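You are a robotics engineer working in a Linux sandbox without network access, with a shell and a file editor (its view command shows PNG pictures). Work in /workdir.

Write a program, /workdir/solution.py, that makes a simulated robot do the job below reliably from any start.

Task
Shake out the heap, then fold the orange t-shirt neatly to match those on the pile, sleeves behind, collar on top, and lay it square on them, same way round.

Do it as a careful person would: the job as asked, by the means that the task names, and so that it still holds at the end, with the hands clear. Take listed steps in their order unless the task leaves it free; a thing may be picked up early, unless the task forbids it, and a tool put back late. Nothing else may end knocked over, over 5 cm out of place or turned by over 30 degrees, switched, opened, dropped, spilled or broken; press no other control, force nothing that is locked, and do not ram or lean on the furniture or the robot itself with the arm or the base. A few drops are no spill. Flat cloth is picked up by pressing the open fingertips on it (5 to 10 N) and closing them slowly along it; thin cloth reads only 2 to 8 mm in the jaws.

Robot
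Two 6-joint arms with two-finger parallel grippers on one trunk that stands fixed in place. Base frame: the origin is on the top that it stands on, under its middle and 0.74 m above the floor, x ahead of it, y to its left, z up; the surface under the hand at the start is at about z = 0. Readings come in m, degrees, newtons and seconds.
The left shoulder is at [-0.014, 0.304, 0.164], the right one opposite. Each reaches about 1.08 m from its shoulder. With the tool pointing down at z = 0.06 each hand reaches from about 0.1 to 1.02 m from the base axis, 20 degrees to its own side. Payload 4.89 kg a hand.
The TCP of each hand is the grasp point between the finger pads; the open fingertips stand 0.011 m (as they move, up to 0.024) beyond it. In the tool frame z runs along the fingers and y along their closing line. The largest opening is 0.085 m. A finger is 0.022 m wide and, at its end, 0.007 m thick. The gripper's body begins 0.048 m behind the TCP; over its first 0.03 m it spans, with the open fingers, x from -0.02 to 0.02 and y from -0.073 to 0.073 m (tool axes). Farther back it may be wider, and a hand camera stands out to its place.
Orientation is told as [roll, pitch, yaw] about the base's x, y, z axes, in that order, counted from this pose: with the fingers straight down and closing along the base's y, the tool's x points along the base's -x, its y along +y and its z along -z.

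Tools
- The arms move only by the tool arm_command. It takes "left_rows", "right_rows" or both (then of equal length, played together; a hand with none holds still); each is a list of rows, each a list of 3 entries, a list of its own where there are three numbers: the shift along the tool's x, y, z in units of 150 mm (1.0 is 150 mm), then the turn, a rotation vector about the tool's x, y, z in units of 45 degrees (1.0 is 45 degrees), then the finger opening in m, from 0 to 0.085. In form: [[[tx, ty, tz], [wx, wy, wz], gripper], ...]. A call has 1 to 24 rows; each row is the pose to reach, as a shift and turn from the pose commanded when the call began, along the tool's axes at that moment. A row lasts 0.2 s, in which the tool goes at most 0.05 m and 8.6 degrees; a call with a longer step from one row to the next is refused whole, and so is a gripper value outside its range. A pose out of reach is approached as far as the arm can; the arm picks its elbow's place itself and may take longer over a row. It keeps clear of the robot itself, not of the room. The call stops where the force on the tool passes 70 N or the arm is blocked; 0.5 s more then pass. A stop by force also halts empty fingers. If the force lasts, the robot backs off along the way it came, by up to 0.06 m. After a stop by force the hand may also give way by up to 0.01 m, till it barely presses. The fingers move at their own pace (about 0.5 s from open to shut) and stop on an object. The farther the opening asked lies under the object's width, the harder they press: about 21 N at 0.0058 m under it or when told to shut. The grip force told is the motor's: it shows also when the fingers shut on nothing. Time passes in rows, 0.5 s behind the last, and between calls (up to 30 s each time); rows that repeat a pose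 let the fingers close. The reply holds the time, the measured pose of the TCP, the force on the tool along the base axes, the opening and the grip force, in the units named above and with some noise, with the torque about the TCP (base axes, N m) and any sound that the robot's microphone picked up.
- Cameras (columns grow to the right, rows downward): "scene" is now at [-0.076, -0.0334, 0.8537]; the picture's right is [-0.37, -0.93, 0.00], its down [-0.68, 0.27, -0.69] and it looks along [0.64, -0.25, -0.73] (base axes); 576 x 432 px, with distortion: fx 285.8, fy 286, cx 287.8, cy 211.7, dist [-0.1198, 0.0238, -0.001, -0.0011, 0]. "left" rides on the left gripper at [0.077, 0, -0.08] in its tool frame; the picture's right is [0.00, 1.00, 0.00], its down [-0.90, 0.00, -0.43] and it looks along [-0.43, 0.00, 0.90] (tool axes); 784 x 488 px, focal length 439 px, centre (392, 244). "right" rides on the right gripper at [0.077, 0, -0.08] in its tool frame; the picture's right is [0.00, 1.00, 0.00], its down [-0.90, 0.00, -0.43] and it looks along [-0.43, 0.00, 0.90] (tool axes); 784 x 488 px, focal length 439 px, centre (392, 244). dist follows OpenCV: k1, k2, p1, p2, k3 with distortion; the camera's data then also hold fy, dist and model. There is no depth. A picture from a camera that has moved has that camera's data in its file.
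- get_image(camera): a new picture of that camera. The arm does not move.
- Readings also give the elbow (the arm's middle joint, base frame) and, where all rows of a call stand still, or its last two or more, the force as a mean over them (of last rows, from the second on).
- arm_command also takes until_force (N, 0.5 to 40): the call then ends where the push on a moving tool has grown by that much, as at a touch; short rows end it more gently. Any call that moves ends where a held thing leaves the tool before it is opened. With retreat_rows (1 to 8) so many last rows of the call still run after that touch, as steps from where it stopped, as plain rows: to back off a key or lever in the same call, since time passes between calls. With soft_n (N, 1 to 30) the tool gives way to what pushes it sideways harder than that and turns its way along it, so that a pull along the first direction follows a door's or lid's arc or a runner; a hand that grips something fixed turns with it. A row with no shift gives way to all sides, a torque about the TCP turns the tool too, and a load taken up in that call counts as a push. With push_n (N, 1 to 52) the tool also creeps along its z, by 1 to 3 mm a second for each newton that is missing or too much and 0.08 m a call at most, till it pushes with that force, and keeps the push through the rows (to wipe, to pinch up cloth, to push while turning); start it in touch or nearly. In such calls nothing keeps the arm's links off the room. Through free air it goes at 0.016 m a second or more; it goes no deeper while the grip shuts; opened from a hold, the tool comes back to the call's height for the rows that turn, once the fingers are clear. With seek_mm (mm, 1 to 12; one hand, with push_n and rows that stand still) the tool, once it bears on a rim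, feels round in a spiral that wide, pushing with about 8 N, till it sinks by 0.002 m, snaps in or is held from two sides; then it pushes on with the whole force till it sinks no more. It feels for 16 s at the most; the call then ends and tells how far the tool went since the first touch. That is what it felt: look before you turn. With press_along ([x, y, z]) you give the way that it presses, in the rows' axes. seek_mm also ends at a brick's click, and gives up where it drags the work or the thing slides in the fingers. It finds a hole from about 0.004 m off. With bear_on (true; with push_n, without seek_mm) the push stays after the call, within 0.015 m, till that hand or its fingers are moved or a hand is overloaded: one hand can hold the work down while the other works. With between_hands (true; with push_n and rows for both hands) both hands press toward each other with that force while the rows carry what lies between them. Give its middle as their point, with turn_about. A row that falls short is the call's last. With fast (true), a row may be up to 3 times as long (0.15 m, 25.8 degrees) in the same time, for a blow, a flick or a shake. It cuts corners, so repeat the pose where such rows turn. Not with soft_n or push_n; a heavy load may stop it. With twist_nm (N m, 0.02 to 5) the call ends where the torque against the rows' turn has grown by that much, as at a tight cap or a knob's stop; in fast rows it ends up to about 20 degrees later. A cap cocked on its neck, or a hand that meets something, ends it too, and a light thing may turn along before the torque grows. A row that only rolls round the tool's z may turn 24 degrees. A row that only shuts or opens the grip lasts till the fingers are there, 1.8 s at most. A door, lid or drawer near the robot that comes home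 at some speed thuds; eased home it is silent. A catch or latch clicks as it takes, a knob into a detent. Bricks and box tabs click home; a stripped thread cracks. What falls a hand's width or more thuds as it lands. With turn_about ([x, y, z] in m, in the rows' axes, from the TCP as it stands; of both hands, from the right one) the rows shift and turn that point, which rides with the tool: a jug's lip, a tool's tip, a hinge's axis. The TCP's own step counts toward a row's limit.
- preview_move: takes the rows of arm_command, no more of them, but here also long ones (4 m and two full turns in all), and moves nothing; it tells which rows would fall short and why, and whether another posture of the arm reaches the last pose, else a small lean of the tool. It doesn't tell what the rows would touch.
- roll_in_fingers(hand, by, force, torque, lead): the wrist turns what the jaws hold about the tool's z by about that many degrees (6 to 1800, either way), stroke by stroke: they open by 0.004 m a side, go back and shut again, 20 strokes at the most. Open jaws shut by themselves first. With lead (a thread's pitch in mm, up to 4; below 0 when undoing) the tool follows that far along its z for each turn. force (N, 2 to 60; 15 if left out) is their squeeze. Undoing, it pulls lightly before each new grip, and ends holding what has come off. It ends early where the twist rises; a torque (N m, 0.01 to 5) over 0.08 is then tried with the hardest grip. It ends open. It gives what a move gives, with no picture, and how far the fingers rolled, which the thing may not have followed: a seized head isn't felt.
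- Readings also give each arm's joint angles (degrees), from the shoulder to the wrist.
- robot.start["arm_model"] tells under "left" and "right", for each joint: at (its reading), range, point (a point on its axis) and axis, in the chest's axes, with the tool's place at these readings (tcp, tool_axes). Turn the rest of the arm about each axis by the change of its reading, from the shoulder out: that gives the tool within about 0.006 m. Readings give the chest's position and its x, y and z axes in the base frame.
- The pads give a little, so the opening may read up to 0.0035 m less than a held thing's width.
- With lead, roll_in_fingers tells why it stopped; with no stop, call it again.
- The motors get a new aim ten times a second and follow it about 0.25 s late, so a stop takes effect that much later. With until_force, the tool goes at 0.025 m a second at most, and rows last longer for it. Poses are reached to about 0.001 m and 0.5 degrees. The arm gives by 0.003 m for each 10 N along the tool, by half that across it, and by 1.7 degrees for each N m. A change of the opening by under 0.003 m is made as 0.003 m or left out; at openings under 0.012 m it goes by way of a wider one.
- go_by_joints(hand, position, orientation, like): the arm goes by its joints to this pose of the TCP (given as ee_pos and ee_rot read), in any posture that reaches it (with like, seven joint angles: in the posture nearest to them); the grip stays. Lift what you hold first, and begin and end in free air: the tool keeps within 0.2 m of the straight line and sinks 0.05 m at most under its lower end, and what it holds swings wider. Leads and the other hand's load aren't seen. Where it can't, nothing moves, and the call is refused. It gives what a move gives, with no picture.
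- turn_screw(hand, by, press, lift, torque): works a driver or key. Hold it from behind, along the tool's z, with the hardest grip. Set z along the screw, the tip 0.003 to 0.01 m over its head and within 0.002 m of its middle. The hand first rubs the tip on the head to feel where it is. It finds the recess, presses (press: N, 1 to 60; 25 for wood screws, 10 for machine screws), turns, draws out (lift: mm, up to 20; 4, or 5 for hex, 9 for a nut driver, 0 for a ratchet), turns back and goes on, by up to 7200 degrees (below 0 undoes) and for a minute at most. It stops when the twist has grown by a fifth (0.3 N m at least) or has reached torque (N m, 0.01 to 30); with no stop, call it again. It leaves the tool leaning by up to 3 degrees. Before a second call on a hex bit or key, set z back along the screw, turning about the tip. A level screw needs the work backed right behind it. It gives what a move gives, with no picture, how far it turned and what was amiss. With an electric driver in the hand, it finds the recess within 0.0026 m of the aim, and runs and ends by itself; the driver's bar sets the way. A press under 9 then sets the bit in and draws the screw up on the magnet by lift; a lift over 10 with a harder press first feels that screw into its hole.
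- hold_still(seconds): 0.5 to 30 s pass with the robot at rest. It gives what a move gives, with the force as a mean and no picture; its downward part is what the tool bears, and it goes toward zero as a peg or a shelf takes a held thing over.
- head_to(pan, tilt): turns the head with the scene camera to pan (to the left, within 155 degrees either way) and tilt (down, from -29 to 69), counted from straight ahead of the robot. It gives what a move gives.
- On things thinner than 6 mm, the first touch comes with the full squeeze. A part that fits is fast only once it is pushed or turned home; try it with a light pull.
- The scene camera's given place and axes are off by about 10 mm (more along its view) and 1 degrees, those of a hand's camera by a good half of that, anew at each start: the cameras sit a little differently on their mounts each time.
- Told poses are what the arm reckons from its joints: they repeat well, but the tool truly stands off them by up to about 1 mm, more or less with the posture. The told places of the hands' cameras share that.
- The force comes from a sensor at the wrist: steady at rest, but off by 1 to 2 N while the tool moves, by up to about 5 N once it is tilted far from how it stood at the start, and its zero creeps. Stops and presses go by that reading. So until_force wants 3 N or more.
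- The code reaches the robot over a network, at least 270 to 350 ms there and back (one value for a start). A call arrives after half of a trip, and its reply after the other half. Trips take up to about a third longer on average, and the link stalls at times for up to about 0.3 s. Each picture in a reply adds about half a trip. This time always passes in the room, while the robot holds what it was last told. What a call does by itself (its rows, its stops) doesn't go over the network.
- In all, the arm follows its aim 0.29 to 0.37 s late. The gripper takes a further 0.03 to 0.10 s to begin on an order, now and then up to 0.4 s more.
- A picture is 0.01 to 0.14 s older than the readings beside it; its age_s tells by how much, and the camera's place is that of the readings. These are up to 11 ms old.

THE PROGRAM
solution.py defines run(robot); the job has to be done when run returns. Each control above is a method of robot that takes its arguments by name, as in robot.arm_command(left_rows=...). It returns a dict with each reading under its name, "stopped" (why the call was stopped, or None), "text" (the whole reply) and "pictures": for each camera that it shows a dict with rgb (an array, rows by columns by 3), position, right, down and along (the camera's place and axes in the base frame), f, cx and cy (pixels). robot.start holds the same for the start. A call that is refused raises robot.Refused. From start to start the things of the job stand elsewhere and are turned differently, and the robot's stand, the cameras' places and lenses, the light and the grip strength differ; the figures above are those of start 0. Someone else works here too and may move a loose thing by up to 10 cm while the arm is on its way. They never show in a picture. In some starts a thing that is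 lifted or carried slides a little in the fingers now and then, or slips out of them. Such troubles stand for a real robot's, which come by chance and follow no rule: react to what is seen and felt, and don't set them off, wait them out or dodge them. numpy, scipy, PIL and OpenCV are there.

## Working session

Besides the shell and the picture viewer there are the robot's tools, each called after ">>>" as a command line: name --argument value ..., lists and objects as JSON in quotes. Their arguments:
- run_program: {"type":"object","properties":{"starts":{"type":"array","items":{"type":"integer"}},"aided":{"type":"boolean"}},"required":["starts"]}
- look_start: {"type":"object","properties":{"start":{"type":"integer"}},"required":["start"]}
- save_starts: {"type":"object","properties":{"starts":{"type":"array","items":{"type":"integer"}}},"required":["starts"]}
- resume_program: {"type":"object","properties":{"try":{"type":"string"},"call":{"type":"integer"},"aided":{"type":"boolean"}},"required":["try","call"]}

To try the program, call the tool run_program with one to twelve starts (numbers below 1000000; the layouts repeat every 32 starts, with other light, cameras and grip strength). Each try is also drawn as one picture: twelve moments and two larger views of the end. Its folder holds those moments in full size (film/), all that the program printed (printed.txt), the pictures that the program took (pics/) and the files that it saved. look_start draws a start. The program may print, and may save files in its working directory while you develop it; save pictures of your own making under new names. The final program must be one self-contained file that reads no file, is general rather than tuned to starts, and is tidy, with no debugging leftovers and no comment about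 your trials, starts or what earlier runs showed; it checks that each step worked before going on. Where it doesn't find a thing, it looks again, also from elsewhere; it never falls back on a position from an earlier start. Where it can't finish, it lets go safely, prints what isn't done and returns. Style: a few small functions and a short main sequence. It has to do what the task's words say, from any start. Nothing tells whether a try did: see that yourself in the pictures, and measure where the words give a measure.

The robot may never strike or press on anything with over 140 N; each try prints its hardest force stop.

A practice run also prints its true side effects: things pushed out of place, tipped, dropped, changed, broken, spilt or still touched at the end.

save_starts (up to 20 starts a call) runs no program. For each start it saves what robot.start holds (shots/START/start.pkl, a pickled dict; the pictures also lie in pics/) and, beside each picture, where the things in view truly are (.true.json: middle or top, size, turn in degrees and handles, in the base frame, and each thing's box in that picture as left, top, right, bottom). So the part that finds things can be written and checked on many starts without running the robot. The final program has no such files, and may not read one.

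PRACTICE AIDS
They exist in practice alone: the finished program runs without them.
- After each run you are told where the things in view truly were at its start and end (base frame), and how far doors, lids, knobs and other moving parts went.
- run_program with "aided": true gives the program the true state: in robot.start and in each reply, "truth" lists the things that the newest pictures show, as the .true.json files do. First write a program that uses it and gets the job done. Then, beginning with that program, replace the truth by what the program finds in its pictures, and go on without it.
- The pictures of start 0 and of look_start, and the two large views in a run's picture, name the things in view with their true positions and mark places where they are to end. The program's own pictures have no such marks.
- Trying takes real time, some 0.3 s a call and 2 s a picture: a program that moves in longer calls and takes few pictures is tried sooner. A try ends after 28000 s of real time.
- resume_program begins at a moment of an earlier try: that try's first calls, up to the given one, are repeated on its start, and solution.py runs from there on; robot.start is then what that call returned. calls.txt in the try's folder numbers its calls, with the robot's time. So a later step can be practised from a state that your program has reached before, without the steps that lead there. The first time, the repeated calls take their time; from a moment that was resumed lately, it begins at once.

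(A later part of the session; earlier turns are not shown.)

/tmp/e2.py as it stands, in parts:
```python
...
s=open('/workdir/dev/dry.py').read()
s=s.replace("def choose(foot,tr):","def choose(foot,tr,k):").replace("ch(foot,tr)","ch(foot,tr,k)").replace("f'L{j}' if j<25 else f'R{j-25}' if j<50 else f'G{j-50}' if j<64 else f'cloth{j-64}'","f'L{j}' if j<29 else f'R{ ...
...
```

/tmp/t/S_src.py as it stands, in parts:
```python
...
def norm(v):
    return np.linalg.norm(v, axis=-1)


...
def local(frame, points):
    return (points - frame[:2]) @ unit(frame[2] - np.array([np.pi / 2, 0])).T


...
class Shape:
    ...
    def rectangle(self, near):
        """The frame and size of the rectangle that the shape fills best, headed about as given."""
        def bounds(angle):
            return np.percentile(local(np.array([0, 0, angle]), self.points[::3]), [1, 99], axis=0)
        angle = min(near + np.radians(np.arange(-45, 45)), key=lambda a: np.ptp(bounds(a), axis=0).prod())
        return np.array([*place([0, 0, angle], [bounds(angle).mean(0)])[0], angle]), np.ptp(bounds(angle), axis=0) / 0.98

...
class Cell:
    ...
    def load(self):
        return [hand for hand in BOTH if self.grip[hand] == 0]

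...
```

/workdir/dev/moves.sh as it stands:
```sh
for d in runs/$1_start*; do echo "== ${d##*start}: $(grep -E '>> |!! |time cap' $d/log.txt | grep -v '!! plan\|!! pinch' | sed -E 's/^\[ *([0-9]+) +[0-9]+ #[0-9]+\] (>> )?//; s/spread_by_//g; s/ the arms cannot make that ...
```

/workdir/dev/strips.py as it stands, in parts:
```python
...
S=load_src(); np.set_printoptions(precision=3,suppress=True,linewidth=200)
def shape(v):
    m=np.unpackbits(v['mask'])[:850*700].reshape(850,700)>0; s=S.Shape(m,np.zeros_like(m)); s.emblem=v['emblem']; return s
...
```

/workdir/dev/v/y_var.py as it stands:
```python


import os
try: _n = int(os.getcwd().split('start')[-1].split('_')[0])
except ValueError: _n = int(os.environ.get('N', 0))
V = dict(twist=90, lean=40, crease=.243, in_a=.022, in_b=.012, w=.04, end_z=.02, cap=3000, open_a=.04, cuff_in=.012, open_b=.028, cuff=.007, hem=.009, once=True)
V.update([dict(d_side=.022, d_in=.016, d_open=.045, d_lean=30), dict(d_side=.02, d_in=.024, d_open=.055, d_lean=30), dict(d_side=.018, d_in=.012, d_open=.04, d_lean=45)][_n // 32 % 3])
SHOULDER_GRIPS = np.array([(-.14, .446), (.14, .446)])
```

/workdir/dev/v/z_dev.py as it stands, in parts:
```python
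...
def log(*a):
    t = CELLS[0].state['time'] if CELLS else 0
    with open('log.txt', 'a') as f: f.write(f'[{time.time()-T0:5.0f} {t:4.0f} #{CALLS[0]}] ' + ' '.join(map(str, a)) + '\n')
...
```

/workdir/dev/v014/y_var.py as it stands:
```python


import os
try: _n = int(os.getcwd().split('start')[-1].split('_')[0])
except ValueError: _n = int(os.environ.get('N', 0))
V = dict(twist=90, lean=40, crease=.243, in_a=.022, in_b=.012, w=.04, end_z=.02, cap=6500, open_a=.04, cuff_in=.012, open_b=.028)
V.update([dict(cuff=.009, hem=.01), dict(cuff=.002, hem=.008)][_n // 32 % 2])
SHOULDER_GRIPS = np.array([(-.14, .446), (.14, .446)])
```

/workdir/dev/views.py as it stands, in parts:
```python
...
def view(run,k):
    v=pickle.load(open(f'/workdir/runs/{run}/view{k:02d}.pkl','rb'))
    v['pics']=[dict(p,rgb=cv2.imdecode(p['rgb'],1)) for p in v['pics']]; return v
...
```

>>> run_program --starts '[384,387,392,398,417,420,425,431,450,453,458,470]' --aided true

```text
start 384: the program ran to its end; ended at 406 s after 127 calls; force stops 0; side effects: none; picture: runs/015_start384/film.png
truly, at the start (base frame, m): orange t-shirt middle [0.45, -0.391, 0.002], its own corners (two of the hem, then the upper outer ends) [[0.502, -0.705, 0.002], [0.762, -0.449, 0.003], [0.557, -0.109, 0.003], [0.165, -0.494, 0.003]], the middle of its top edge [0.293, -0.232, 0.002], 100% lying open
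truly, at the end (base frame, m): orange t-shirt middle [0.293, -0.313, 0.005], its own corners (two of the hem, then the upper outer ends) [[0.314, -0.229, 0.002], [0.011, -0.193, 0.005], [0.354, -0.062, 0.004], [0.418, -0.59, 0.007]], the middle of its top edge [0.479, -0.315, 0.002], 68% lying open
This attempt failed: the shirt slipped from the fingers.

start 387: the program ran to its end; ended at 251 s after 87 calls; force stops 0; side effects: none; picture: runs/015_start387/film.png
truly, at the start (base frame, m): orange t-shirt middle [0.457, -0.311, 0.002], its own corners (two of the hem, then the upper outer ends) [[0.513, -0.623, 0.002], [0.77, -0.364, 0.003], [0.56, -0.027, 0.003], [0.174, -0.416, 0.003]], the middle of its top edge [0.298, -0.153, 0.002], 100% lying open; folded orange t-shirt middle [0.254, 0.175, 0.031], turned 137.0 degrees; folded orange t-shirt middle [0.252, 0.165, 0.01], turned 135.0 degrees
truly, at the end (base frame, m): orange t-shirt middle [0.241, 0.193, 0.059], its own corners (two of the hem, then the upper outer ends) [[0.194, 0.031, 0.033], [0.122, 0.107, 0.051], [0.268, 0.242, 0.085], [0.231, 0.206, 0.06]], the middle of its top edge [0.17, 0.255, 0.075], 29% lying open; folded orange t-shirt middle [0.254, 0.175, 0.031], turned 137.0 degrees; folded orange t-shirt middle [0.252, 0.165, 0.01], turned 135.0 degrees

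start 392: the program ran to its end; ended at 260 s after 89 calls; force stops 0; side effects: none; picture: runs/015_start392/film.png
truly, at the start (base frame, m): orange t-shirt middle [0.466, -0.299, 0.002], its own corners (two of the hem, then the upper outer ends) [[0.514, -0.613, 0.002], [0.777, -0.361, 0.003], [0.576, -0.018, 0.003], [0.18, -0.398, 0.003]], the middle of its top edge [0.31, -0.138, 0.002], 100% lying open; folded orange t-shirt middle [0.24, 0.186, 0.031], turned 139.0 degrees; folded orange t-shirt middle [0.237, 0.173, 0.01], turned 136.0 degrees
truly, at the end (base frame, m): orange t-shirt middle [0.32, 0.177, 0.035], its own corners (two of the hem, then the upper outer ends) [[0.18, 0.052, 0.048], [0.101, 0.18, 0.054], [0.389, 0.146, 0.021], [0.418, 0.241, 0.009]], the middle of its top edge [0.496, 0.198, -0.001], 41% lying open; folded orange t-shirt middle [0.24, 0.186, 0.031], turned 139.0 degrees

start 398: the program ran to its end; ended at 233 s after 84 calls; force stops 0; side effects: none; picture: runs/015_start398/film.png
truly, at the start (base frame, m): orange t-shirt middle [0.431, -0.253, 0.002], its own corners (two of the hem, then the upper outer ends) [[0.485, -0.566, 0.002], [0.744, -0.309, 0.003], [0.537, 0.03, 0.003], [0.147, -0.356, 0.003]], the middle of its top edge [0.274, -0.094, 0.002], 100% lying open
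truly, at the end (base frame, m): orange t-shirt middle [0.337, 0.181, 0.034], its own corners (two of the hem, then the upper outer ends) [[0.216, 0.096, 0.067], [0.14, 0.155, 0.055], [0.442, 0.132, 0.021], [0.433, 0.24, 0.008]], the middle of its top edge [0.498, 0.137, 0.002], 40% lying open; folded orange t-shirt middle [0.244, 0.208, 0.031], turned 130.0 degrees

start 417: the program ran to its end; ended at 237 s after 82 calls; force stops 0; side effects: none; picture: runs/015_start417/film.png
truly, at the start (base frame, m): orange t-shirt middle [0.456, -0.384, 0.002], its own corners (two of the hem, then the upper outer ends) [[0.507, -0.697, 0.002], [0.768, -0.442, 0.003], [0.564, -0.101, 0.003], [0.171, -0.485, 0.003]], the middle of its top edge [0.3, -0.223, 0.002], 100% lying open; folded orange t-shirt middle [0.248, 0.115, 0.031], turned 140.0 degrees; folded orange t-shirt middle [0.245, 0.101, 0.01], turned 137.0 degrees
truly, at the end (base frame, m): orange t-shirt middle [0.267, 0.113, 0.058], its own corners (two of the hem, then the upper outer ends) [[0.218, -0.038, 0.045], [0.129, 0.032, 0.042], [0.262, 0.078, 0.066], [0.284, 0.149, 0.105]], the middle of its top edge [0.331, 0.047, 0.064], 30% lying open; folded orange t-shirt middle [0.248, 0.115, 0.031], turned 140.0 degrees

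start 420: the program ran to its end; ended at 241 s after 84 calls; force stops 0; side effects: none; picture: runs/015_start420/film.png
truly, at the start (base frame, m): orange t-shirt middle [0.477, -0.295, 0.002], its own corners (two of the hem, then the upper outer ends) [[0.533, -0.608, 0.002], [0.789, -0.349, 0.003], [0.58, -0.011, 0.003], [0.193, -0.401, 0.003]], the middle of its top edge [0.318, -0.138, 0.002], 100% lying open; folded orange t-shirt middle [0.269, 0.187, 0.031], turned 133.0 degrees; folded orange t-shirt middle [0.264, 0.179, 0.01], turned 131.0 degrees
truly, at the end (base frame, m): orange t-shirt middle [0.348, 0.168, 0.037], its own corners (two of the hem, then the upper outer ends) [[0.24, 0.08, 0.077], [0.196, 0.176, 0.055], [0.404, 0.114, 0.017], [0.448, 0.217, 0.008]], the middle of its top edge [0.521, 0.155, 0.002], 38% lying open; folded orange t-shirt middle [0.269, 0.187, 0.031], turned 133.0 degrees; folded orange t-shirt middle [0.264, 0.179, 0.01], turned 131.0 degrees

start 425: the program ran to its end; ended at 260 s after 91 calls; force stops 0; side effects: none; picture: runs/015_start425/film.png
truly, at the start (base frame, m): orange t-shirt middle [0.459, -0.368, 0.002], its own corners (two of the hem, then the upper outer ends) [[0.516, -0.68, 0.002], [0.772, -0.42, 0.003], [0.561, -0.084, 0.003], [0.176, -0.475, 0.003]], the middle of its top edge [0.299, -0.211, 0.002], 100% lying open; folded orange t-shirt middle [0.25, 0.109, 0.031], turned 137.0 degrees; folded orange t-shirt middle [0.247, 0.099, 0.01], turned 135.0 degrees
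truly, at the end (base frame, m): orange t-shirt middle [0.287, 0.106, 0.058], its own corners (two of the hem, then the upper outer ends) [[0.215, -0.02, 0.046], [0.134, 0.108, 0.07], [0.279, 0.062, 0.084], [0.247, 0.161, 0.083]], the middle of its top edge [0.35, 0.026, 0.062], 31% lying open; folded orange t-shirt middle [0.25, 0.109, 0.031], turned 137.0 degrees

start 431: the program ran to its end; ended at 245 s after 85 calls; force stops 0; side effects: none; picture: runs/015_start431/film.png
truly, at the start (base frame, m): orange t-shirt middle [0.458, -0.307, 0.002], its own corners (two of the hem, then the upper outer ends) [[0.515, -0.619, 0.002], [0.771, -0.36, 0.003], [0.561, -0.022, 0.003], [0.175, -0.413, 0.003]], the middle of its top edge [0.299, -0.149, 0.002], 100% lying open; folded orange t-shirt middle [0.264, 0.185, 0.031], turned 141.0 degrees; folded orange t-shirt middle [0.261, 0.17, 0.01], turned 138.0 degrees
truly, at the end (base frame, m): orange t-shirt middle [0.253, 0.228, 0.058], its own corners (two of the hem, then the upper outer ends) [[0.307, 0.092, 0.065], [0.184, 0.158, 0.063], [0.252, 0.286, 0.075], [0.234, 0.222, 0.058]], the middle of its top edge [0.174, 0.293, 0.064], 30% lying open; folded orange t-shirt middle [0.264, 0.185, 0.031], turned 141.0 degrees; folded orange t-shirt middle [0.261, 0.17, 0.01], turned 138.0 degrees

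start 450: the program ran to its end; ended at 254 s after 88 calls; force stops 0; side effects: none; picture: runs/015_start450/film.png
truly, at the start (base frame, m): orange t-shirt middle [0.452, -0.32, 0.002], its own corners (two of the hem, then the upper outer ends) [[0.504, -0.633, 0.002], [0.764, -0.377, 0.003], [0.559, -0.037, 0.003], [0.167, -0.422, 0.003]], the middle of its top edge [0.295, -0.16, 0.002], 100% lying open; folded orange t-shirt middle [0.257, 0.182, 0.031], turned 142.0 degrees; folded orange t-shirt middle [0.256, 0.166, 0.01], turned 140.0 degrees
truly, at the end (base frame, m): orange t-shirt middle [0.338, 0.164, 0.044], its own corners (two of the hem, then the upper outer ends) [[0.267, 0.092, 0.045], [0.156, 0.168, 0.075], [0.449, 0.158, 0.009], [0.385, 0.156, 0.02]], the middle of its top edge [0.481, 0.133, 0.002], 31% lying open; folded orange t-shirt middle [0.257, 0.182, 0.031], turned 142.0 degrees; folded orange t-shirt middle [0.256, 0.166, 0.01], turned 140.0 degrees

start 453: the program ran to its end; ended at 244 s after 87 calls; force stops 0; side effects: none; picture: runs/015_start453/film.png
truly, at the start (base frame, m): orange t-shirt middle [0.449, -0.326, 0.002], its own corners (two of the hem, then the upper outer ends) [[0.503, -0.638, 0.002], [0.762, -0.381, 0.003], [0.554, -0.042, 0.003], [0.165, -0.43, 0.003]], the middle of its top edge [0.291, -0.167, 0.002], 100% lying open; folded orange t-shirt middle [0.258, 0.186, 0.031], turned 146.0 degrees; folded orange t-shirt middle [0.259, 0.169, 0.01], turned 144.0 degrees
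truly, at the end (base frame, m): orange t-shirt middle [0.344, 0.176, 0.041], its own corners (two of the hem, then the upper outer ends) [[0.252, 0.057, 0.059], [0.132, 0.124, 0.054], [0.457, 0.184, 0.01], [0.398, 0.149, 0.014]], the middle of its top edge [0.488, 0.153, 0.002], 33% lying open; folded orange t-shirt middle [0.258, 0.186, 0.031], turned 147.0 degrees; folded orange t-shirt middle [0.259, 0.169, 0.01], turned 144.0 degrees

start 458: the program ran to its end; ended at 255 s after 88 calls; force stops 0; side effects: none; picture: runs/015_start458/film.png
truly, at the start (base frame, m): orange t-shirt middle [0.453, -0.311, 0.002], its own corners (two of the hem, then the upper outer ends) [[0.508, -0.623, 0.002], [0.765, -0.365, 0.003], [0.556, -0.027, 0.003], [0.169, -0.416, 0.003]], the middle of its top edge [0.294, -0.153, 0.002], 100% lying open; folded orange t-shirt middle [0.282, 0.173, 0.031], turned 129.0 degrees; folded orange t-shirt middle [0.273, 0.169, 0.01], turned 126.0 degrees
truly, at the end (base frame, m): orange t-shirt middle [0.376, 0.14, 0.043], its own corners (two of the hem, then the upper outer ends) [[0.26, 0.037, 0.062], [0.142, 0.236, 0.006], [0.499, 0.109, 0.043], [0.421, 0.144, 0.016]], the middle of its top edge [0.539, 0.097, 0.002], 34% lying open; folded orange t-shirt middle [0.282, 0.173, 0.031], turned 129.0 degrees; folded orange t-shirt middle [0.273, 0.169, 0.01], turned 126.0 degrees

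start 470: the program ran to its end; ended at 264 s after 91 calls; force stops 0; side effects: none; picture: runs/015_start470/film.png
truly, at the start (base frame, m): orange t-shirt middle [0.507, -0.334, 0.002], its own corners (two of the hem, then the upper outer ends) [[0.567, -0.646, 0.002], [0.82, -0.384, 0.003], [0.607, -0.049, 0.003], [0.225, -0.443, 0.003]], the middle of its top edge [0.346, -0.178, 0.002], 100% lying open; folded orange t-shirt middle [0.29, 0.157, 0.031], turned 145.0 degrees; folded orange t-shirt middle [0.291, 0.14, 0.01], turned 142.0 degrees
truly, at the end (base frame, m): orange t-shirt middle [0.387, 0.118, 0.038], its own corners (two of the hem, then the upper outer ends) [[0.263, 0.016, 0.046], [0.179, 0.147, 0.057], [0.487, 0.09, 0.004], [0.423, 0.088, 0.012]], the middle of its top edge [0.515, 0.101, 0.002], 33% lying open; folded orange t-shirt middle [0.29, 0.157, 0.031], turned 145.0 degrees; folded orange t-shirt middle [0.291, 0.14, 0.01], turned 142.0 degrees
```

```bash
cd /workdir; for s in 387 392 417 450; do echo == $s; sed -n '/>> lay_on_pile/,$p' runs/015_start$s/log.txt | grep -v truth | cut -c1-220; done
```

```text
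== 387
[ 1407  199 #62] >> lay_on_pile
[ 1421  207 #65] picture 5 down 1
[ 1421  207 #65] look_down Shape(area 0.046 c [0.253 0.173] emb [0.295 0.209]) 
[ 1421  207 #65] rectangle ([0.254 0.173 0.774], [0.206 0.225]) 
[ 1427  211 #67] picture 6 down 1
[ 1427  211 #67] look_down Shape(area 0.051 c [0.441 0.012] emb None) 
[ 1427  211 #67] rectangle ([0.44  0.01  0.789], [0.22  0.237]) 
[ 1427  211 #67] plan (0, (19, 2, 6)) 
[ 1438  216 #70] aim [-0. -0.] [ 0. -0.]
[ 1516  221 #72]   shut 10 l 12deg w0.0025 r 12deg w0.0032
[ 1718  228 #75]   shut 10 l 12deg w0.0055 r 12deg w0.0035
[ 1851  235 #78]   shut 10 r 12deg w0.0065
[ 1851  235 #78] pinch  l[0.447 0.141 0.007][-44.  -9.   8.] F[-1.  1. 10.] w0.0055 r[0.564 0.014 0.006][-45.   9.  -9.] F[-2. -2.  9.] w0.0065
[ 2209  243 #80] release l[0.125 0.168 0.061][-45. -29. -12.] F[0. 0. 2.] w0.0053 r[0.248 0.043 0.061][-46. -13. -30.] F[-2. -2. -1.] w0.006
[ 2265  247 #82] >> check_stack
[ 2279  251 #84] picture 7 down 1
[ 2279  251 #84] look_down Shape(area 0.052 c [0.243 0.171] emb None) 
[ 2279  251 #84] !! check_stack the shirt's front is not in the middle on top
[ 2279  251 #84] time cap
[ 2279  251 #84] end
== 392
[ 1261  202 #64] >> lay_on_pile
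[ 1273  210 #67] picture 5 down 1
[ 1273  210 #67] look_down Shape(area 0.046 c [0.239 0.184] emb [0.279 0.221]) 
[ 1273  210 #67] rectangle ([0.24  0.185 0.828], [0.206 0.226]) 
[ 1282  215 #69] picture 6 down 1
[ 1282  215 #69] look_down Shape(area 0.050 c [ 0.586 -0.122] emb None) 
[ 1282  215 #69] rectangle ([ 0.589 -0.121  0.81 ], [0.216 0.24 ]) 
[ 1282  215 #69] plan (0, (19, 2, 6)) 
[ 1291  220 #72] aim [ 0.004 -0.   ] [ 0. -0.]
[ 1339  226 #74]   shut 10 l 13deg w0.0032 r 0deg w0.0027
[ 1452  232 #77]   shut 10 l 13deg w0.0049 r 1deg w0.0049
[ 1737  242 #80]   shut 10 l 13deg w0.0065 r 0deg w0.0057
[ 1737  242 #80] pinch  l[0.597 0.002 0.006][-44. -10.   9.] F[-1.  0. 10.] w0.0065 r[ 0.71  -0.108  0.007][-43.   0.   0.] F[-0. -1. 10.] w0.0057
[ 2080  253 #82] release l[0.11  0.174 0.061][-43. -27. -12.] F[ 3. -1.  0.] w0.0065 r[0.238 0.057 0.061][-43. -11. -30.] F[-1.  2.  1.] w0.0057
[ 2179  256 #84] >> check_stack
[ 2198  260 #86] picture 7 down 1
[ 2198  260 #86] look_down Shape(area 0.065 c [0.273 0.175] emb None) 
[ 2198  260 #86] !! check_stack the shirt's front is not in the middle on top
[ 2198  260 #86] time cap
[ 2198  260 #86] end
== 417
[ 1193  186 #60] >> lay_on_pile
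[ 1203  194 #63] picture 5 down 1
[ 1203  194 #63] look_down Shape(area 0.046 c [0.248 0.113] emb [0.287 0.151]) 
[ 1203  194 #63] rectangle ([0.248 0.113 0.867], [0.206 0.226]) 
[ 1208  197 #65] picture 6 down 1
[ 1208  197 #65] look_down Shape(area 0.051 c [ 0.442 -0.03 ] emb None) 
[ 1208  197 #65] rectangle ([ 0.442 -0.029  0.809], [0.218 0.236]) 
[ 1208  197 #65] plan (0, (19, 2, 6)) 
[ 1215  202 #68] aim [-0. -0.] [ 0. -0.]
[ 1325  211 #70]   shut 10 l 12deg w0.0043 r 12deg w0.0047
[ 1604  221 #73]   shut 10 l 12deg w0.0083 r 12deg w0.0065
[ 1604  221 #73] pinch  l[0.445 0.09  0.008][-44.  -8.   9.] F[-2.  0.  9.] w0.0083 r[ 0.564 -0.02   0.006][-44.   9.  -8.] F[ 0. -1. 10.] w0.0065
[ 1799  229 #75] release l[0.122 0.105 0.062][-40. -10.   2.] F[ 2. -1. -0.] w0.0076 r[ 0.259 -0.011  0.061][-40. -10. -30.] F[-1.  0. -1.] w0.0061
[ 1916  233 #77] >> check_stack
[ 1966  237 #79] picture 7 down 1
[ 1966  237 #79] look_down Shape(area 0.052 c [0.247 0.108] emb None) 
[ 1966  237 #79] !! check_stack the shirt's front is not in the middle on top
[ 1966  237 #79] time cap
[ 1966  237 #79] end
== 450
[ 1179  199 #63] >> lay_on_pile
[ 1199  208 #66] picture 5 down 1
[ 1199  208 #66] look_down Shape(area 0.045 c [0.254 0.182] emb [0.293 0.222]) 
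[ 1199  208 #66] rectangle ([0.254 0.183 0.913], [0.206 0.225]) 
[ 1203  211 #68] picture 6 down 1
[ 1203  211 #68] look_down Shape(area 0.051 c [0.44  0.033] emb None) 
[ 1203  211 #68] rectangle ([0.441 0.033 0.769], [0.213 0.245]) 
[ 1204  211 #68] plan (0, (19, 2, 6)) 
[ 1214  217 #71] aim [-0. -0.] [ 0.004 -0.   ]
[ 1265  224 #73]   shut 10 l 12deg w0.002 r 12deg w0.002
[ 1355  230 #76]   shut 10 l 12deg w0.0033 r 12deg w0.0024
[ 1475  236 #79]   shut 10 l 12deg w0.0068 r 12deg w0.0029
[ 1475  236 #79] pinch  l[0.457 0.159 0.005][-46.  -8.   9.] F[-2. -0. 10.] w0.0068 r[0.573 0.05  0.005][-46.   9.  -8.] F[-1. -1.  9.] w0.0029
[ 1691  246 #81] release l[0.124 0.159 0.061][-38. -31.  -9.] F[ 1. -0. -2.] w0.0059 r[0.264 0.05  0.06 ][-38. -16. -40.] F[-0.  1. -0.] w0.0029
[ 1745  249 #83] >> check_stack
[ 1756  253 #85] picture 7 down 1
[ 1756  253 #85] look_down Shape(area 0.058 c [0.285 0.169] emb None) 
[ 1756  253 #85] !! check_stack the shirt's front is not in the middle on top
[ 1756  253 #85] time cap
[ 1756  253 #85] end
```

View /workdir/runs/015_start417/film.png

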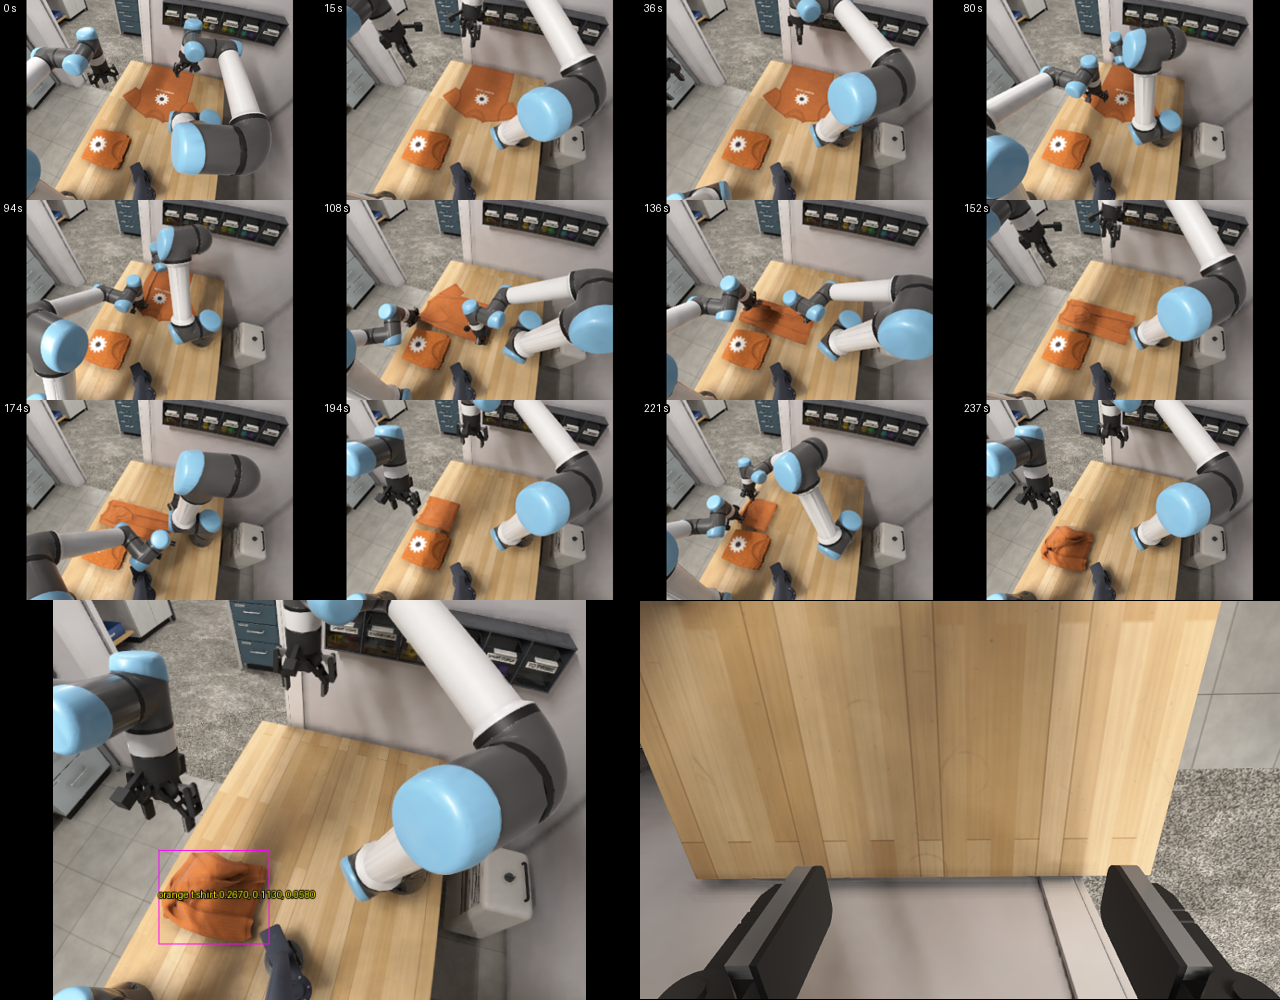

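```bash
cd /workdir; cp dev/v014/d_task.py dev/v/d_task.py; python3 dev/finals.py 014 > /tmp/f.txt; cut -c1-230 /tmp/f.txt; python3 dev/crop.py 0.75 5 $(tail -1 /tmp/f.txt)
```

```text
014_start320 7 pile [0.205 0.225] med [0.117 0.109 0.109 0.118] out [0.007 0.011 0.01  0.011] emb [-0.004  0.047] turn 1.0 fill 0.97
014_start330 7 pile [0.205 0.225] med [0.104 0.113 0.118 0.121] out [0.005 0.024 0.012 0.002] emb [-0.01   0.022] turn 0.0 fill 0.95
014_start330 21 pile [0.204 0.225] med [0.108 0.099 0.114 0.122] out [0.015 0.006 0.009 0.002] emb [-0.002  0.039] turn -2.0 fill 0.98
014_start330 36 pile [0.204 0.225] med [0.106 0.108 0.11  0.117] out [0.013 0.008 0.008 0.007] emb [0.003 0.046] turn -1.0 fill 0.96
014_start336 23 pile [0.205 0.225] med [0.101 0.117 0.108 0.12 ] out [0.005 0.008 0.007 0.01 ] emb [0.005 0.057] turn 3.0 fill 0.97
014_start344 15 pile [0.204 0.224] med [0.111 0.107 0.115 0.107] out [0.009 0.011 0.009 0.017] emb [-0.002  0.047] turn 1.0 fill 0.95
014_start346 18 pile [0.204 0.226] med [0.116 0.104 0.118 0.123] out [0.008 0.009 0.011 0.004] emb [0.004 0.032] turn 1.0 fill 0.96
014_start350 11 pile [0.204 0.225] med [0.121 0.097 0.107 0.13 ] out [0.001 0.009 0.009 0.007] emb [0.002 0.046] turn 1.0 fill 0.97
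014_start361 7 pile [0.203 0.225] med [0.11  0.114 0.118 0.12 ] out [0.004 0.013 0.008 0.003] emb [-0.005  0.029] turn 0.0 fill 0.96
014_start367 7 pile [0.205 0.226] med [0.109 0.105 0.128 0.118] out [0.003 0.006 0.011 0.001] emb [-0.006  0.018] turn 0.0 fill 1.0
014_start369 18 pile [0.205 0.226] med [0.112 0.105 0.112 0.13 ] out [0.011 0.002 0.011 0.002] emb [-0.007  0.038] turn -2.0 fill 0.97
014_start372 13 pile [0.205 0.226] med [0.112 0.106 0.119 0.123] out [0.009 0.005 0.01  0.002] emb [0.009 0.035] turn 0.0 fill 0.97
014_start379 17 pile [0.204 0.224] med [0.109 0.096 0.109 0.114] out [0.008 0.008 0.007 0.008] emb [-0.009  0.043] turn 1.0 fill 0.97
014_start383 13 pile [0.204 0.225] med [0.114 0.113 0.108 0.115] out [0.009 0.002 0.008 0.012] emb [-0.003  0.053] turn -3.0 fill 0.97
014_320:7:.056 014_330:7:.056 014_330:21:.056 014_330:36:.056 014_336:23:.056 014_344:15:.056 014_346:18:.056 014_350:11:.056 014_361:7:.056 014_367:7:.056 014_369:18:.056 014_372:13:.056 014_379:17:.056 014_383:13:.056
```

View /tmp/m.jpg

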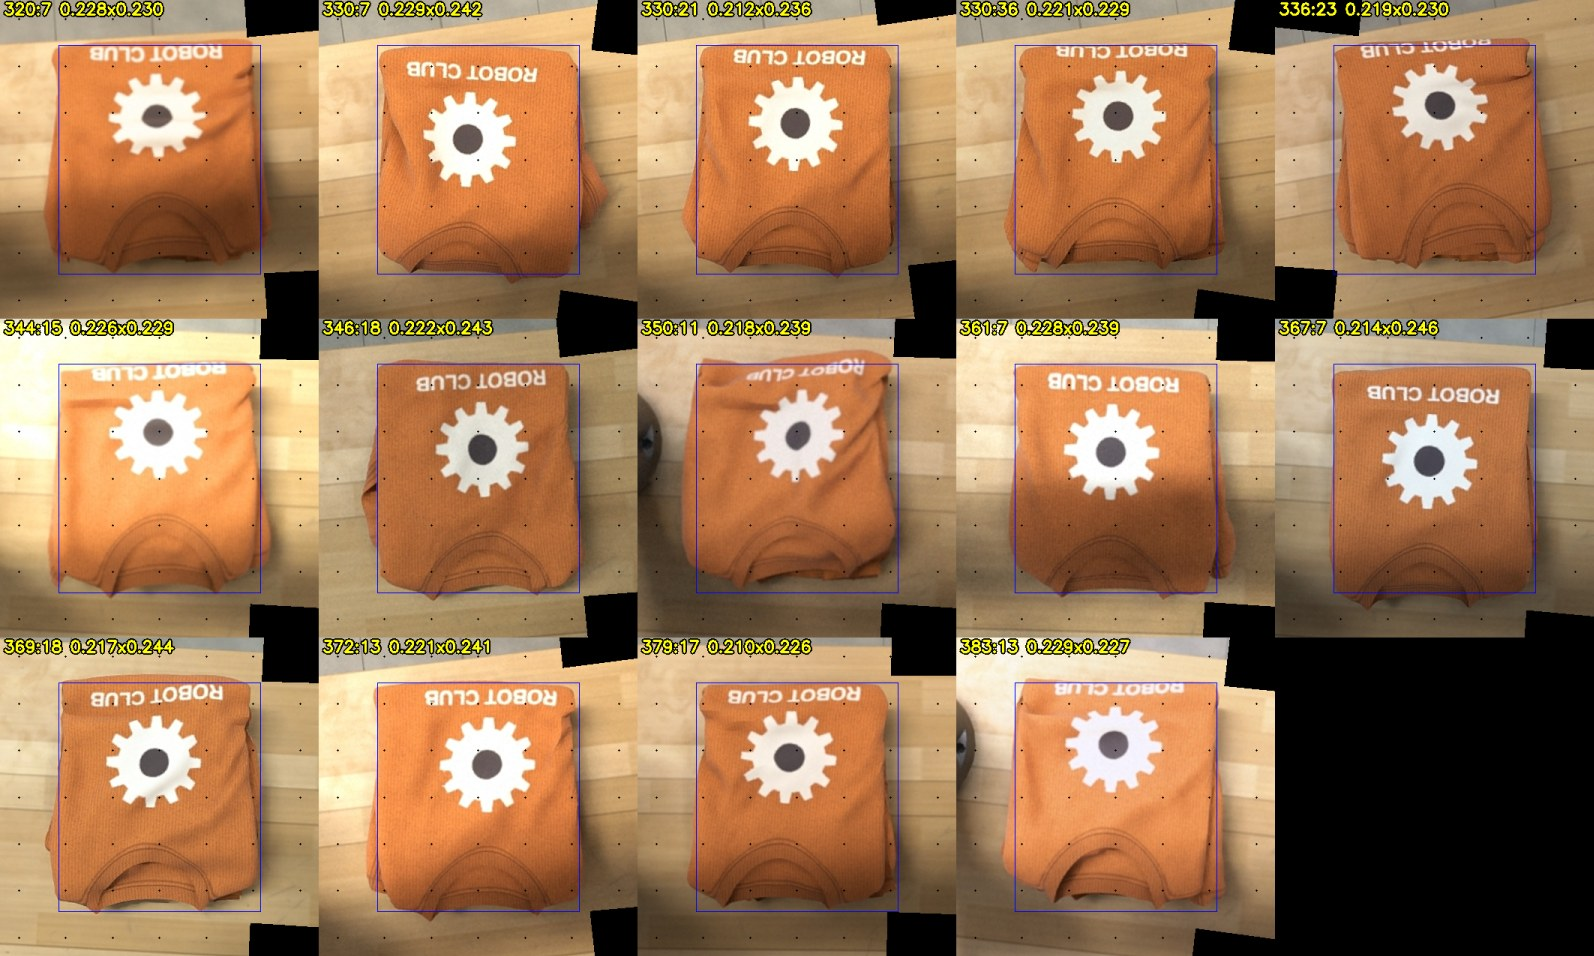

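```bash
cd /workdir; cat > dev/flare.py <<'EOF'
"""usage: flare.py batch... -> widths of the packet before D and of the final, from fold end to collar end"""
import sys,re; sys.path.insert(0,'/workdir/dev')
from strips import *
def widths(p,ts): return np.array([np.ptp(p[abs(p[:,1]-t)<.004,0]) if (abs(p[:,1]-t)<.004).any() else np.nan for t in ts])
for b in sys.argv[1:]:
  rows=[]
  for f in sorted(glob.glob(f'runs/{b}_*/log.txt')):
    run=f.split('/')[1]; last=''; pk=None
    for l in open(f):
        if '>> ' in l: last=l.split('>> ')[1].strip(); rel=False
        if ' release ' in l: rel=True
        m=re.search(r'picture (\d+) down',l)
        if m and last=='lay_on_pile' and not rel: pk=int(m[1])
        if m and (last=='check_stack' or last=='lay_on_pile' and rel):
            v=view(run,int(m[1])); s=shape(v)
            if s.emblem is None: continue
            p=S.local(v['pile'],s.points); w=widths(p,[.085,.04,0,-.04,-.075])
            s0=shape(view(run,pk)); fr,sz=s0.rectangle(.7)
            r=[*w,np.ptp(p[:,0]),p[:,0].min(),p[:,0].max(),p[:,1].min(),p[:,1].max(),min(sz)]
            rows.append(r); print(run,np.round(np.array(r)*1000).astype(int))
  print(b,'mean',np.round(np.mean(rows,0)*1000),'\n    sd',np.round(np.std(rows,0)*1000))
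EOF
python3 dev/flare.py 011 012 013 014; diff <(sed -n '/^def pile_tracks/,/^def turn_over/p' dev/v013/d_task.py 2>/dev/null) <(sed -n '/^def pile_tracks/,/^def turn_over/p' dev/v014/d_task.py); ls dev
```

```text
011_start129 [ 210  214  218  224  221  225 -110  115 -128  128  210]
011_start130 [ 209  214  224  226  222  229 -123  106 -127  128  211]
011_start132 [ 213  218  227  233  231  242 -120  122 -131  126  212]
011 mean [ 211.  215.  223.  227.  225.  232. -118.  115. -129.  127.  211.] 
    sd [2. 2. 3. 4. 4. 8. 6. 7. 2. 1. 1.]
012_start193 [ 203  210  214  222  218  223 -107  116 -116  140  207]
012_start193 [ 207  215  222  231  224  231 -113  118 -114  135  218]
012_start205 [ 194  201  207  213  208  215 -114  101 -116  129  198]
012_start208 [ 200  202  206  210  208  211 -101  111 -112  133  204]
012_start212 [ 190  199  212  216  219  220 -113  107 -117  129  194]
012_start226 [ 212  219  231  240  241  247 -124  123 -127  127  212]
012_start236 [ 197  207  211  226  220  227 -109  118 -109  141  208]
012_start241 [ 188  202  208  209  194  213  -99  114 -110  135  194]
012_start243 [ 197  208  206  216  224  229 -119  110 -108  136  204]
012_start251 [ 199  208  215  225  218  226 -124  103 -115  134  206]
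012 mean [ 199.  207.  213.  221.  217.  224. -112.  112. -114.  134.  205.] 
    sd [ 7.  6.  8.  9. 12. 10.  8.  7.  5.  4.  7.]
013_start259 [ 221  228  236  249  256  256 -134  122 -132  118  224]
013_start259 [ 212  218  225  235  240  241 -126  115 -130  119  216]
013_start262 [ 219  231  237  246  246  249 -134  115 -111  130  220]
013_start269 [ 212  215  222  229  238  238 -125  113 -126  125  217]
013_start277 [ 225  229  238  247  250  252 -131  121 -127  122  225]
013_start295 [ 194  195  218  232  239  242 -129  113 -129  121  225]
013_start295 [ 204  205  221  238  228  241 -117  124 -115  127  219]
013_start300 [ 211  214  218  221  223  230 -123  107 -109  124  217]
013_start304 [ 216  221  226  233  235  236 -119  117 -123  122  212]
013_start307 [ 210  221  227  231  230  233 -122  110 -130  125  214]
013_start313 [ 222  228  235  245  248  248 -125  123 -125  118  223]
013_start316 [ 215  219  224  228  225  229 -125  104 -129  123  219]
013 mean [ 213.  219.  227.  236.  238.  241. -126.  115. -124.  123.  219.] 
    sd [ 8. 10.  7.  8. 10.  8.  5.  6.  7.  3.  4.]
014_start320 [ 210  218  226  235  238  243 -123  119 -119  129  219]
014_start330 [ 208  213  226  245  228  246 -109  137 -130  122  219]
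014_start330 [ 199  202  207  222  223  228 -123  105 -123  125  207]
014_start330 [ 197  203  214  223  234  236 -120  116 -118  124  213]
014_start336 [ 209  209  218  231  220  231 -106  125 -115  130  217]
014_start344 [ 204  210  218  231  238  239 -120  119 -124  125  213]
014_start346 [ 205  208  224  230  222  237 -124  113 -130  127  209]
014_start350 [ 206  214  217  225  220  227 -122  105 -116  137  226]
014_start361 [ 205  212  224  233  239  241 -114  127 -126  122  214]
014_start367 [ 209  208  214  221  223  224 -113  111 -139  119  210]
014_start369 [ 202  211  219  227  220  230 -123  107 -124  132  213]
014_start372 [ 206  209  218  229  231  232 -120  111 -129  125  219]
014_start379 [ 195  195  205  215  219  221 -117  104 -116  122  202]
014_start383 [ 216  218  228  232  234  238 -123  115 -116  127  217]
014 mean [ 205.  209.  218.  229.  228.  234. -118.  115. -123.  126.  214.] 
    sd [5. 6. 7. 7. 7. 7. 6. 9. 7. 5. 6.]
base.py
cal.py
cal2.py
calcheck.py
colstats.py
crop.py
dbg.py
dry.py
e1.py
e2.py
e3.py
ed.py
fake.py
finals.py
flare.py
foldpos.py
geo.py
halftest.py
kin.py
layouts.pkl
leans.py
lg.sh
lib.py
maskview.py
mont.py
moves.sh
opentest.py
p_move.py
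p_see.py
p_see2.py
probe.py
probe_data.pkl
replan.py
ropes.py
seq.py
states.py
stripcheck.py
strips.py
stripzoom.py
tops.py
v
v009
v010
v011
v012
v013
v014
views.py
```

```bash
cd /workdir; python3 - <<'EOF'
import pickle,glob
fs=sorted(glob.glob('runs/010_start*/view*.pkl'))
for run in sorted({f.split('/')[1] for f in fs})[:2]:
    f=sorted(glob.glob(f'runs/{run}/view*.pkl'))[-1]
    v=pickle.load(open(f,'rb')); t=v['truth']; t=t['things'] if isinstance(t,dict) else t
    print(f)
    for x in t: print('  ',x)
f='runs/015_start387/view05.pkl'
v=pickle.load(open(f,'rb')); t=v['truth']; t=t['things'] if isinstance(t,dict) else t
for x in t: print('  ',x)
EOF
for v in v011 v012 v013 v014; do echo == $v; grep -h "^FOLD\|^CUFF" dev/$v/a_see.py; cat dev/$v/y_var.py | grep V; grep -h "crease in zip\|crease)" dev/$v/d_task.py; done
```

```text
runs/010_start100/view07.pkl
   {'name': 'orange t-shirt', 'centre': [0.269, 0.191, 0.052], 'corners': [[0.285, 0.343, 0.049], [0.101, 0.216, 0.051], [0.273, 0.024, 0.038], [0.428, 0.19, 0.062]], 'top_z': 0.073, 'own_corners': [[0.237, 0.099, 0.053], [0.16, 0.173, 0.052], [0.196, 0.148, 0.052], [0.208, 0.154, 0.053]], 'lies_open': 0.33, 'neck': [0.174, 0.104, 0.035]}
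   {'name': 'folded orange t-shirt', 'centre': [0.269, 0.187, 0.031], 'size': [0.215, 0.244, 0.021], 'yaw': 133.0, 'tilt': 0, 'foot_top_z': [0.021, 0.041]}
   {'name': 'folded orange t-shirt', 'centre': [0.264, 0.179, 0.01], 'size': [0.215, 0.244, 0.021], 'yaw': 131.0, 'tilt': 0, 'foot_top_z': [-0.002, 0.022]}
runs/010_start101/view07.pkl
   {'name': 'orange t-shirt', 'centre': [0.282, 0.203, 0.053], 'corners': [[0.418, 0.235, 0.063], [0.254, 0.341, 0.06], [0.132, 0.19, 0.042], [0.282, 0.021, 0.041]], 'top_z': 0.085, 'own_corners': [[0.248, 0.04, 0.051], [0.193, 0.136, 0.043], [0.324, 0.161, 0.058], [0.271, 0.229, 0.054]], 'lies_open': 0.29, 'neck': [0.24, 0.121, 0.052]}
   {'name': 'folded orange t-shirt', 'centre': [0.258, 0.186, 0.031], 'size': [0.215, 0.244, 0.021], 'yaw': 146.0, 'tilt': 0, 'foot_top_z': [0.021, 0.041]}
   {'name': 'folded orange t-shirt', 'centre': [0.259, 0.169, 0.01], 'size': [0.215, 0.244, 0.021], 'yaw': 144.0, 'tilt': 0, 'foot_top_z': [-0.002, 0.022]}
   {'name': 'orange t-shirt', 'centre': [0.431, 0.008, 0.011], 'corners': [[0.603, 0.017, 0.005], [0.441, 0.176, 0.01], [0.286, 0.013, 0.019], [0.419, -0.135, 0.015]], 'top_z': 0.038, 'own_corners': [[0.576, 0.048, 0.004], [0.487, 0.137, 0.005], [0.484, -0.025, 0.005], [0.414, 0.062, 0.011]], 'lies_open': 0.29, 'neck': [0.519, 0.083, 0.002]}
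   {'name': 'folded orange t-shirt', 'centre': [0.254, 0.175, 0.031], 'size': [0.215, 0.244, 0.021], 'yaw': 137.0, 'tilt': 0, 'foot_top_z': [0.021, 0.041]}
   {'name': 'folded orange t-shirt', 'centre': [0.252, 0.165, 0.01], 'size': [0.215, 0.244, 0.021], 'yaw': 135.0, 'tilt': 0, 'foot_top_z': [-0.002, 0.022]}
== v011
FOLD, LENGTH, EMBLEM = 0.1, 0.49, np.array([0.0, 0.322])
FOLDED_SIDE = dense([(0.03, 0), (FOLD, 0), (FOLD, 0.478), (0.058, 0.498)])
CUFF, HEM = np.array([0.255, 0.368]), np.array([0.167, 0.016])
FOLD_GRIPS, PACKET = np.array([(0.106, 0.463), (0.107, 0.015)]), np.array([0.207, 0.24])
except ValueError: _n = int(os.environ.get('N', 0))
V = dict(_C[_n % 4], cap=2300, attempts=2, open_a=[.06, .04, .033][_n % 3], slide=[0, .09][_n // 32 % 2])
    arcs = [[(side * (crease + (a - crease) * np.cos(s)), b, 0.014 + 0.85 * (a - crease) * np.sin(s), -side * 40 * max(2 * s / np.pi - 1, 0), 0)
    return track(frames[:, None], [[(a, crease + share * (b - crease), z, 12 * np.sign(a), V["lean"] * tilt) for a, b in grips] for share, z, tilt in arc], V["twist"])
== v012
FOLD, LENGTH, EMBLEM = 0.1, 0.49, np.array([0.0, 0.322])
FOLDED_SIDE = dense([(0.03, 0), (FOLD, 0), (FOLD, 0.478), (0.058, 0.498)])
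CUFF, HEM = np.array([0.255, 0.368]), np.array([0.167, 0.016])
FOLD_GRIPS, PACKET = np.array([(0.106, 0.463), (0.107, 0.015)]), np.array([0.207, 0.24])
except ValueError: _n = int(os.environ.get('N', 0))
V = dict(twist=90, lean=40, crease=[.24, .25][_n % 2], sweep=0, in_a=.022, in_b=.012, w=.04, end_z=.02, sweep_b=.02, cap=5400, attempts=3, open_a=.04)
    arcs = [[(side * (crease + (a - crease) * np.cos(s)), b, 0.014 + 0.85 * (a - crease) * np.sin(s), -side * 40 * max(2 * s / np.pi - 1, 0), 0)
    return track(frames[:, None], [[(a, crease + share * (b - crease), z, 12 * np.sign(a), V["lean"] * tilt) for a, b in grips] for share, z, tilt in arc], V["twist"])
== v013
FOLD, LENGTH, EMBLEM, NAPE = 0.104, 0.49, np.array([0.0, 0.322]), np.array([0.0, 0.48])
FOLDED_SIDE = dense([(0.03, 0.005), (FOLD, 0.005), (FOLD, 0.476), (0.058, 0.498)])
CUFF, HEM = np.array([0.25, 0.368]), np.array([0.163, 0.018])
FOLD_GRIPS, PACKET = np.array([(FOLD + 0.006, 0.461), (FOLD + 0.004, 0.015)]), np.array([0.207, 0.24])
except ValueError: _n = int(os.environ.get('N', 0))
V = dict(twist=90, lean=40, crease=.243, in_a=.022, in_b=.012, w=.04, end_z=.02, cap=6000, open_a=.04)
V.update([dict(cuff=.024, cuff_in=.018, open_b=.04), dict(cuff=.02, cuff_in=.012, open_b=.028)][_n // 32 % 2])
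    arcs = [[(side * (crease + (a - crease) * np.cos(s)), b, 0.014 + 0.85 * (a - crease) * np.sin(s), -side * 40 * max(2 * s / np.pi - 1, 0), 0)
             for (a, b), crease in zip(grips, (FOLD + V["cuff"], FOLD + 0.012))] for s in np.radians(np.arange(0, 181, 45))]
    return track(frames[:, None], [[(a, crease + share * (b - crease), z, 12 * np.sign(a), V["lean"] * tilt) for a, b in grips] for share, z, tilt in arc], V["twist"])
== v014
FOLD, LENGTH, EMBLEM, NAPE = 0.104, 0.49, np.array([0.0, 0.322]), np.array([0.0, 0.48])
FOLDED_SIDE = dense([(0.03, 0.005), (FOLD, 0.005), (FOLD, 0.476), (0.058, 0.498)])
CUFF, HEM = np.array([0.25, 0.368]), np.array([0.163, 0.018])
FOLD_GRIPS, PACKET = np.array([(FOLD + 0.006, 0.461), (FOLD + 0.004, 0.015)]), np.array([0.207, 0.24])
except ValueError: _n = int(os.environ.get('N', 0))
V = dict(twist=90, lean=40, crease=.243, in_a=.022, in_b=.012, w=.04, end_z=.02, cap=6500, open_a=.04, cuff_in=.012, open_b=.028)
V.update([dict(cuff=.009, hem=.01), dict(cuff=.002, hem=.008)][_n // 32 % 2])
    arcs = [[(side * (crease + (a - crease) * np.cos(s)), b, 0.014 + 0.85 * (a - crease) * np.sin(s), -side * 40 * max(2 * s / np.pi - 1, 0), 0)
             for (a, b), crease in zip(grips, (FOLD + V["cuff"], FOLD + V["hem"]))] for s in np.radians(np.arange(0, 181, 45))]
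    return track(frames[:, None], [[(a, crease + share * (b - crease), z, 12 * np.sign(a), V["lean"] * tilt) for a, b in grips] for share, z, tilt in arc], V["twist"])
```

```bash
cd /workdir; grep -v truth runs/015_start384/log.txt | sed -n '/>> lay_on_pile/,/>> dangle/p' | cut -c1-200 | head -30; sh dev/moves.sh 015; python3 - <<'EOF'
import pickle,glob,numpy as np
for f in sorted(glob.glob('runs/015_start*/view06.pkl')):
    v=pickle.load(open(f,'rb')); t=v['truth']; t=t['things'] if isinstance(t,dict) else t
    for x in t:
        if 'lies_open' in x:
            c=np.array(x['own_corners']); print(f,x['top_z'],np.linalg.norm(c[0]-c[1]).round(3),np.linalg.norm(c[2]-c[3]).round(3))
EOF
```

```text
== 384: A,B,C,!! C the shirt slipped from the fingers,let_go,dangle,ends,dangle,ends,time cap,  [ 3126  404 #126] en
== 387: A,B,C,D,check_stack,!! check_stack the shirt's front is not in the middle on top,time cap,  [ 2279  251 #84] end
== 392: A,B,C,D,check_stack,!! check_stack the shirt's front is not in the middle on top,time cap,  [ 2198  260 #86] end
== 398: A,B,C,D,check_stack,!! check_stack the shirt's front is not in the middle on top,time cap,  [ 1757  232 #81] end
== 417: A,B,C,D,check_stack,!! check_stack the shirt's front is not in the middle on top,time cap,  [ 1966  237 #79] end
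== 420: A,B,C,D,check_stack,!! check_stack the shirt's front is not in the middle on top,time cap,  [ 1652  241 #81] end
== 425: A,B,C,D,check_stack,!! check_stack the shirt's front is not in the middle on top,time cap,  [ 2227  259 #88] end
== 431: A,B,C,D,check_stack,!! check_stack the shirt's front is not in the middle on top,time cap,  [ 1808  244 #82] end
== 450: A,B,C,D,check_stack,!! check_stack the shirt's front is not in the middle on top,time cap,  [ 1756  253 #85] end
== 453: A,B,C,D,check_stack,!! check_stack the shirt's front is not in the middle on top,time cap,  [ 1860  244 #84] end
== 458: A,B,C,D,check_stack,!! check_stack the shirt's front is not in the middle on top,time cap,  [ 2266  254 #85] end
== 470: A,B,C,D,check_stack,!! check_stack the shirt's front is not in the middle on top,time cap,  [ 2098  263 #88] end
runs/015_start384/view06.pkl 0.039 0.06 0.182
runs/015_start387/view06.pkl 0.038 0.126 0.112
runs/015_start392/view06.pkl 0.034 0.098 0.107
runs/015_start398/view06.pkl 0.039 0.086 0.131
runs/015_start417/view06.pkl 0.031 0.117 0.107
runs/015_start420/view06.pkl 0.048 0.085 0.116
runs/015_start425/view06.pkl 0.045 0.098 0.115
runs/015_start431/view06.pkl 0.037 0.092 0.101
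runs/015_start450/view06.pkl 0.038 0.094 0.115
runs/015_start453/view06.pkl 0.046 0.105 0.103
runs/015_start458/view06.pkl 0.039 0.12 0.132
runs/015_start470/view06.pkl 0.034 0.093 0.101
```

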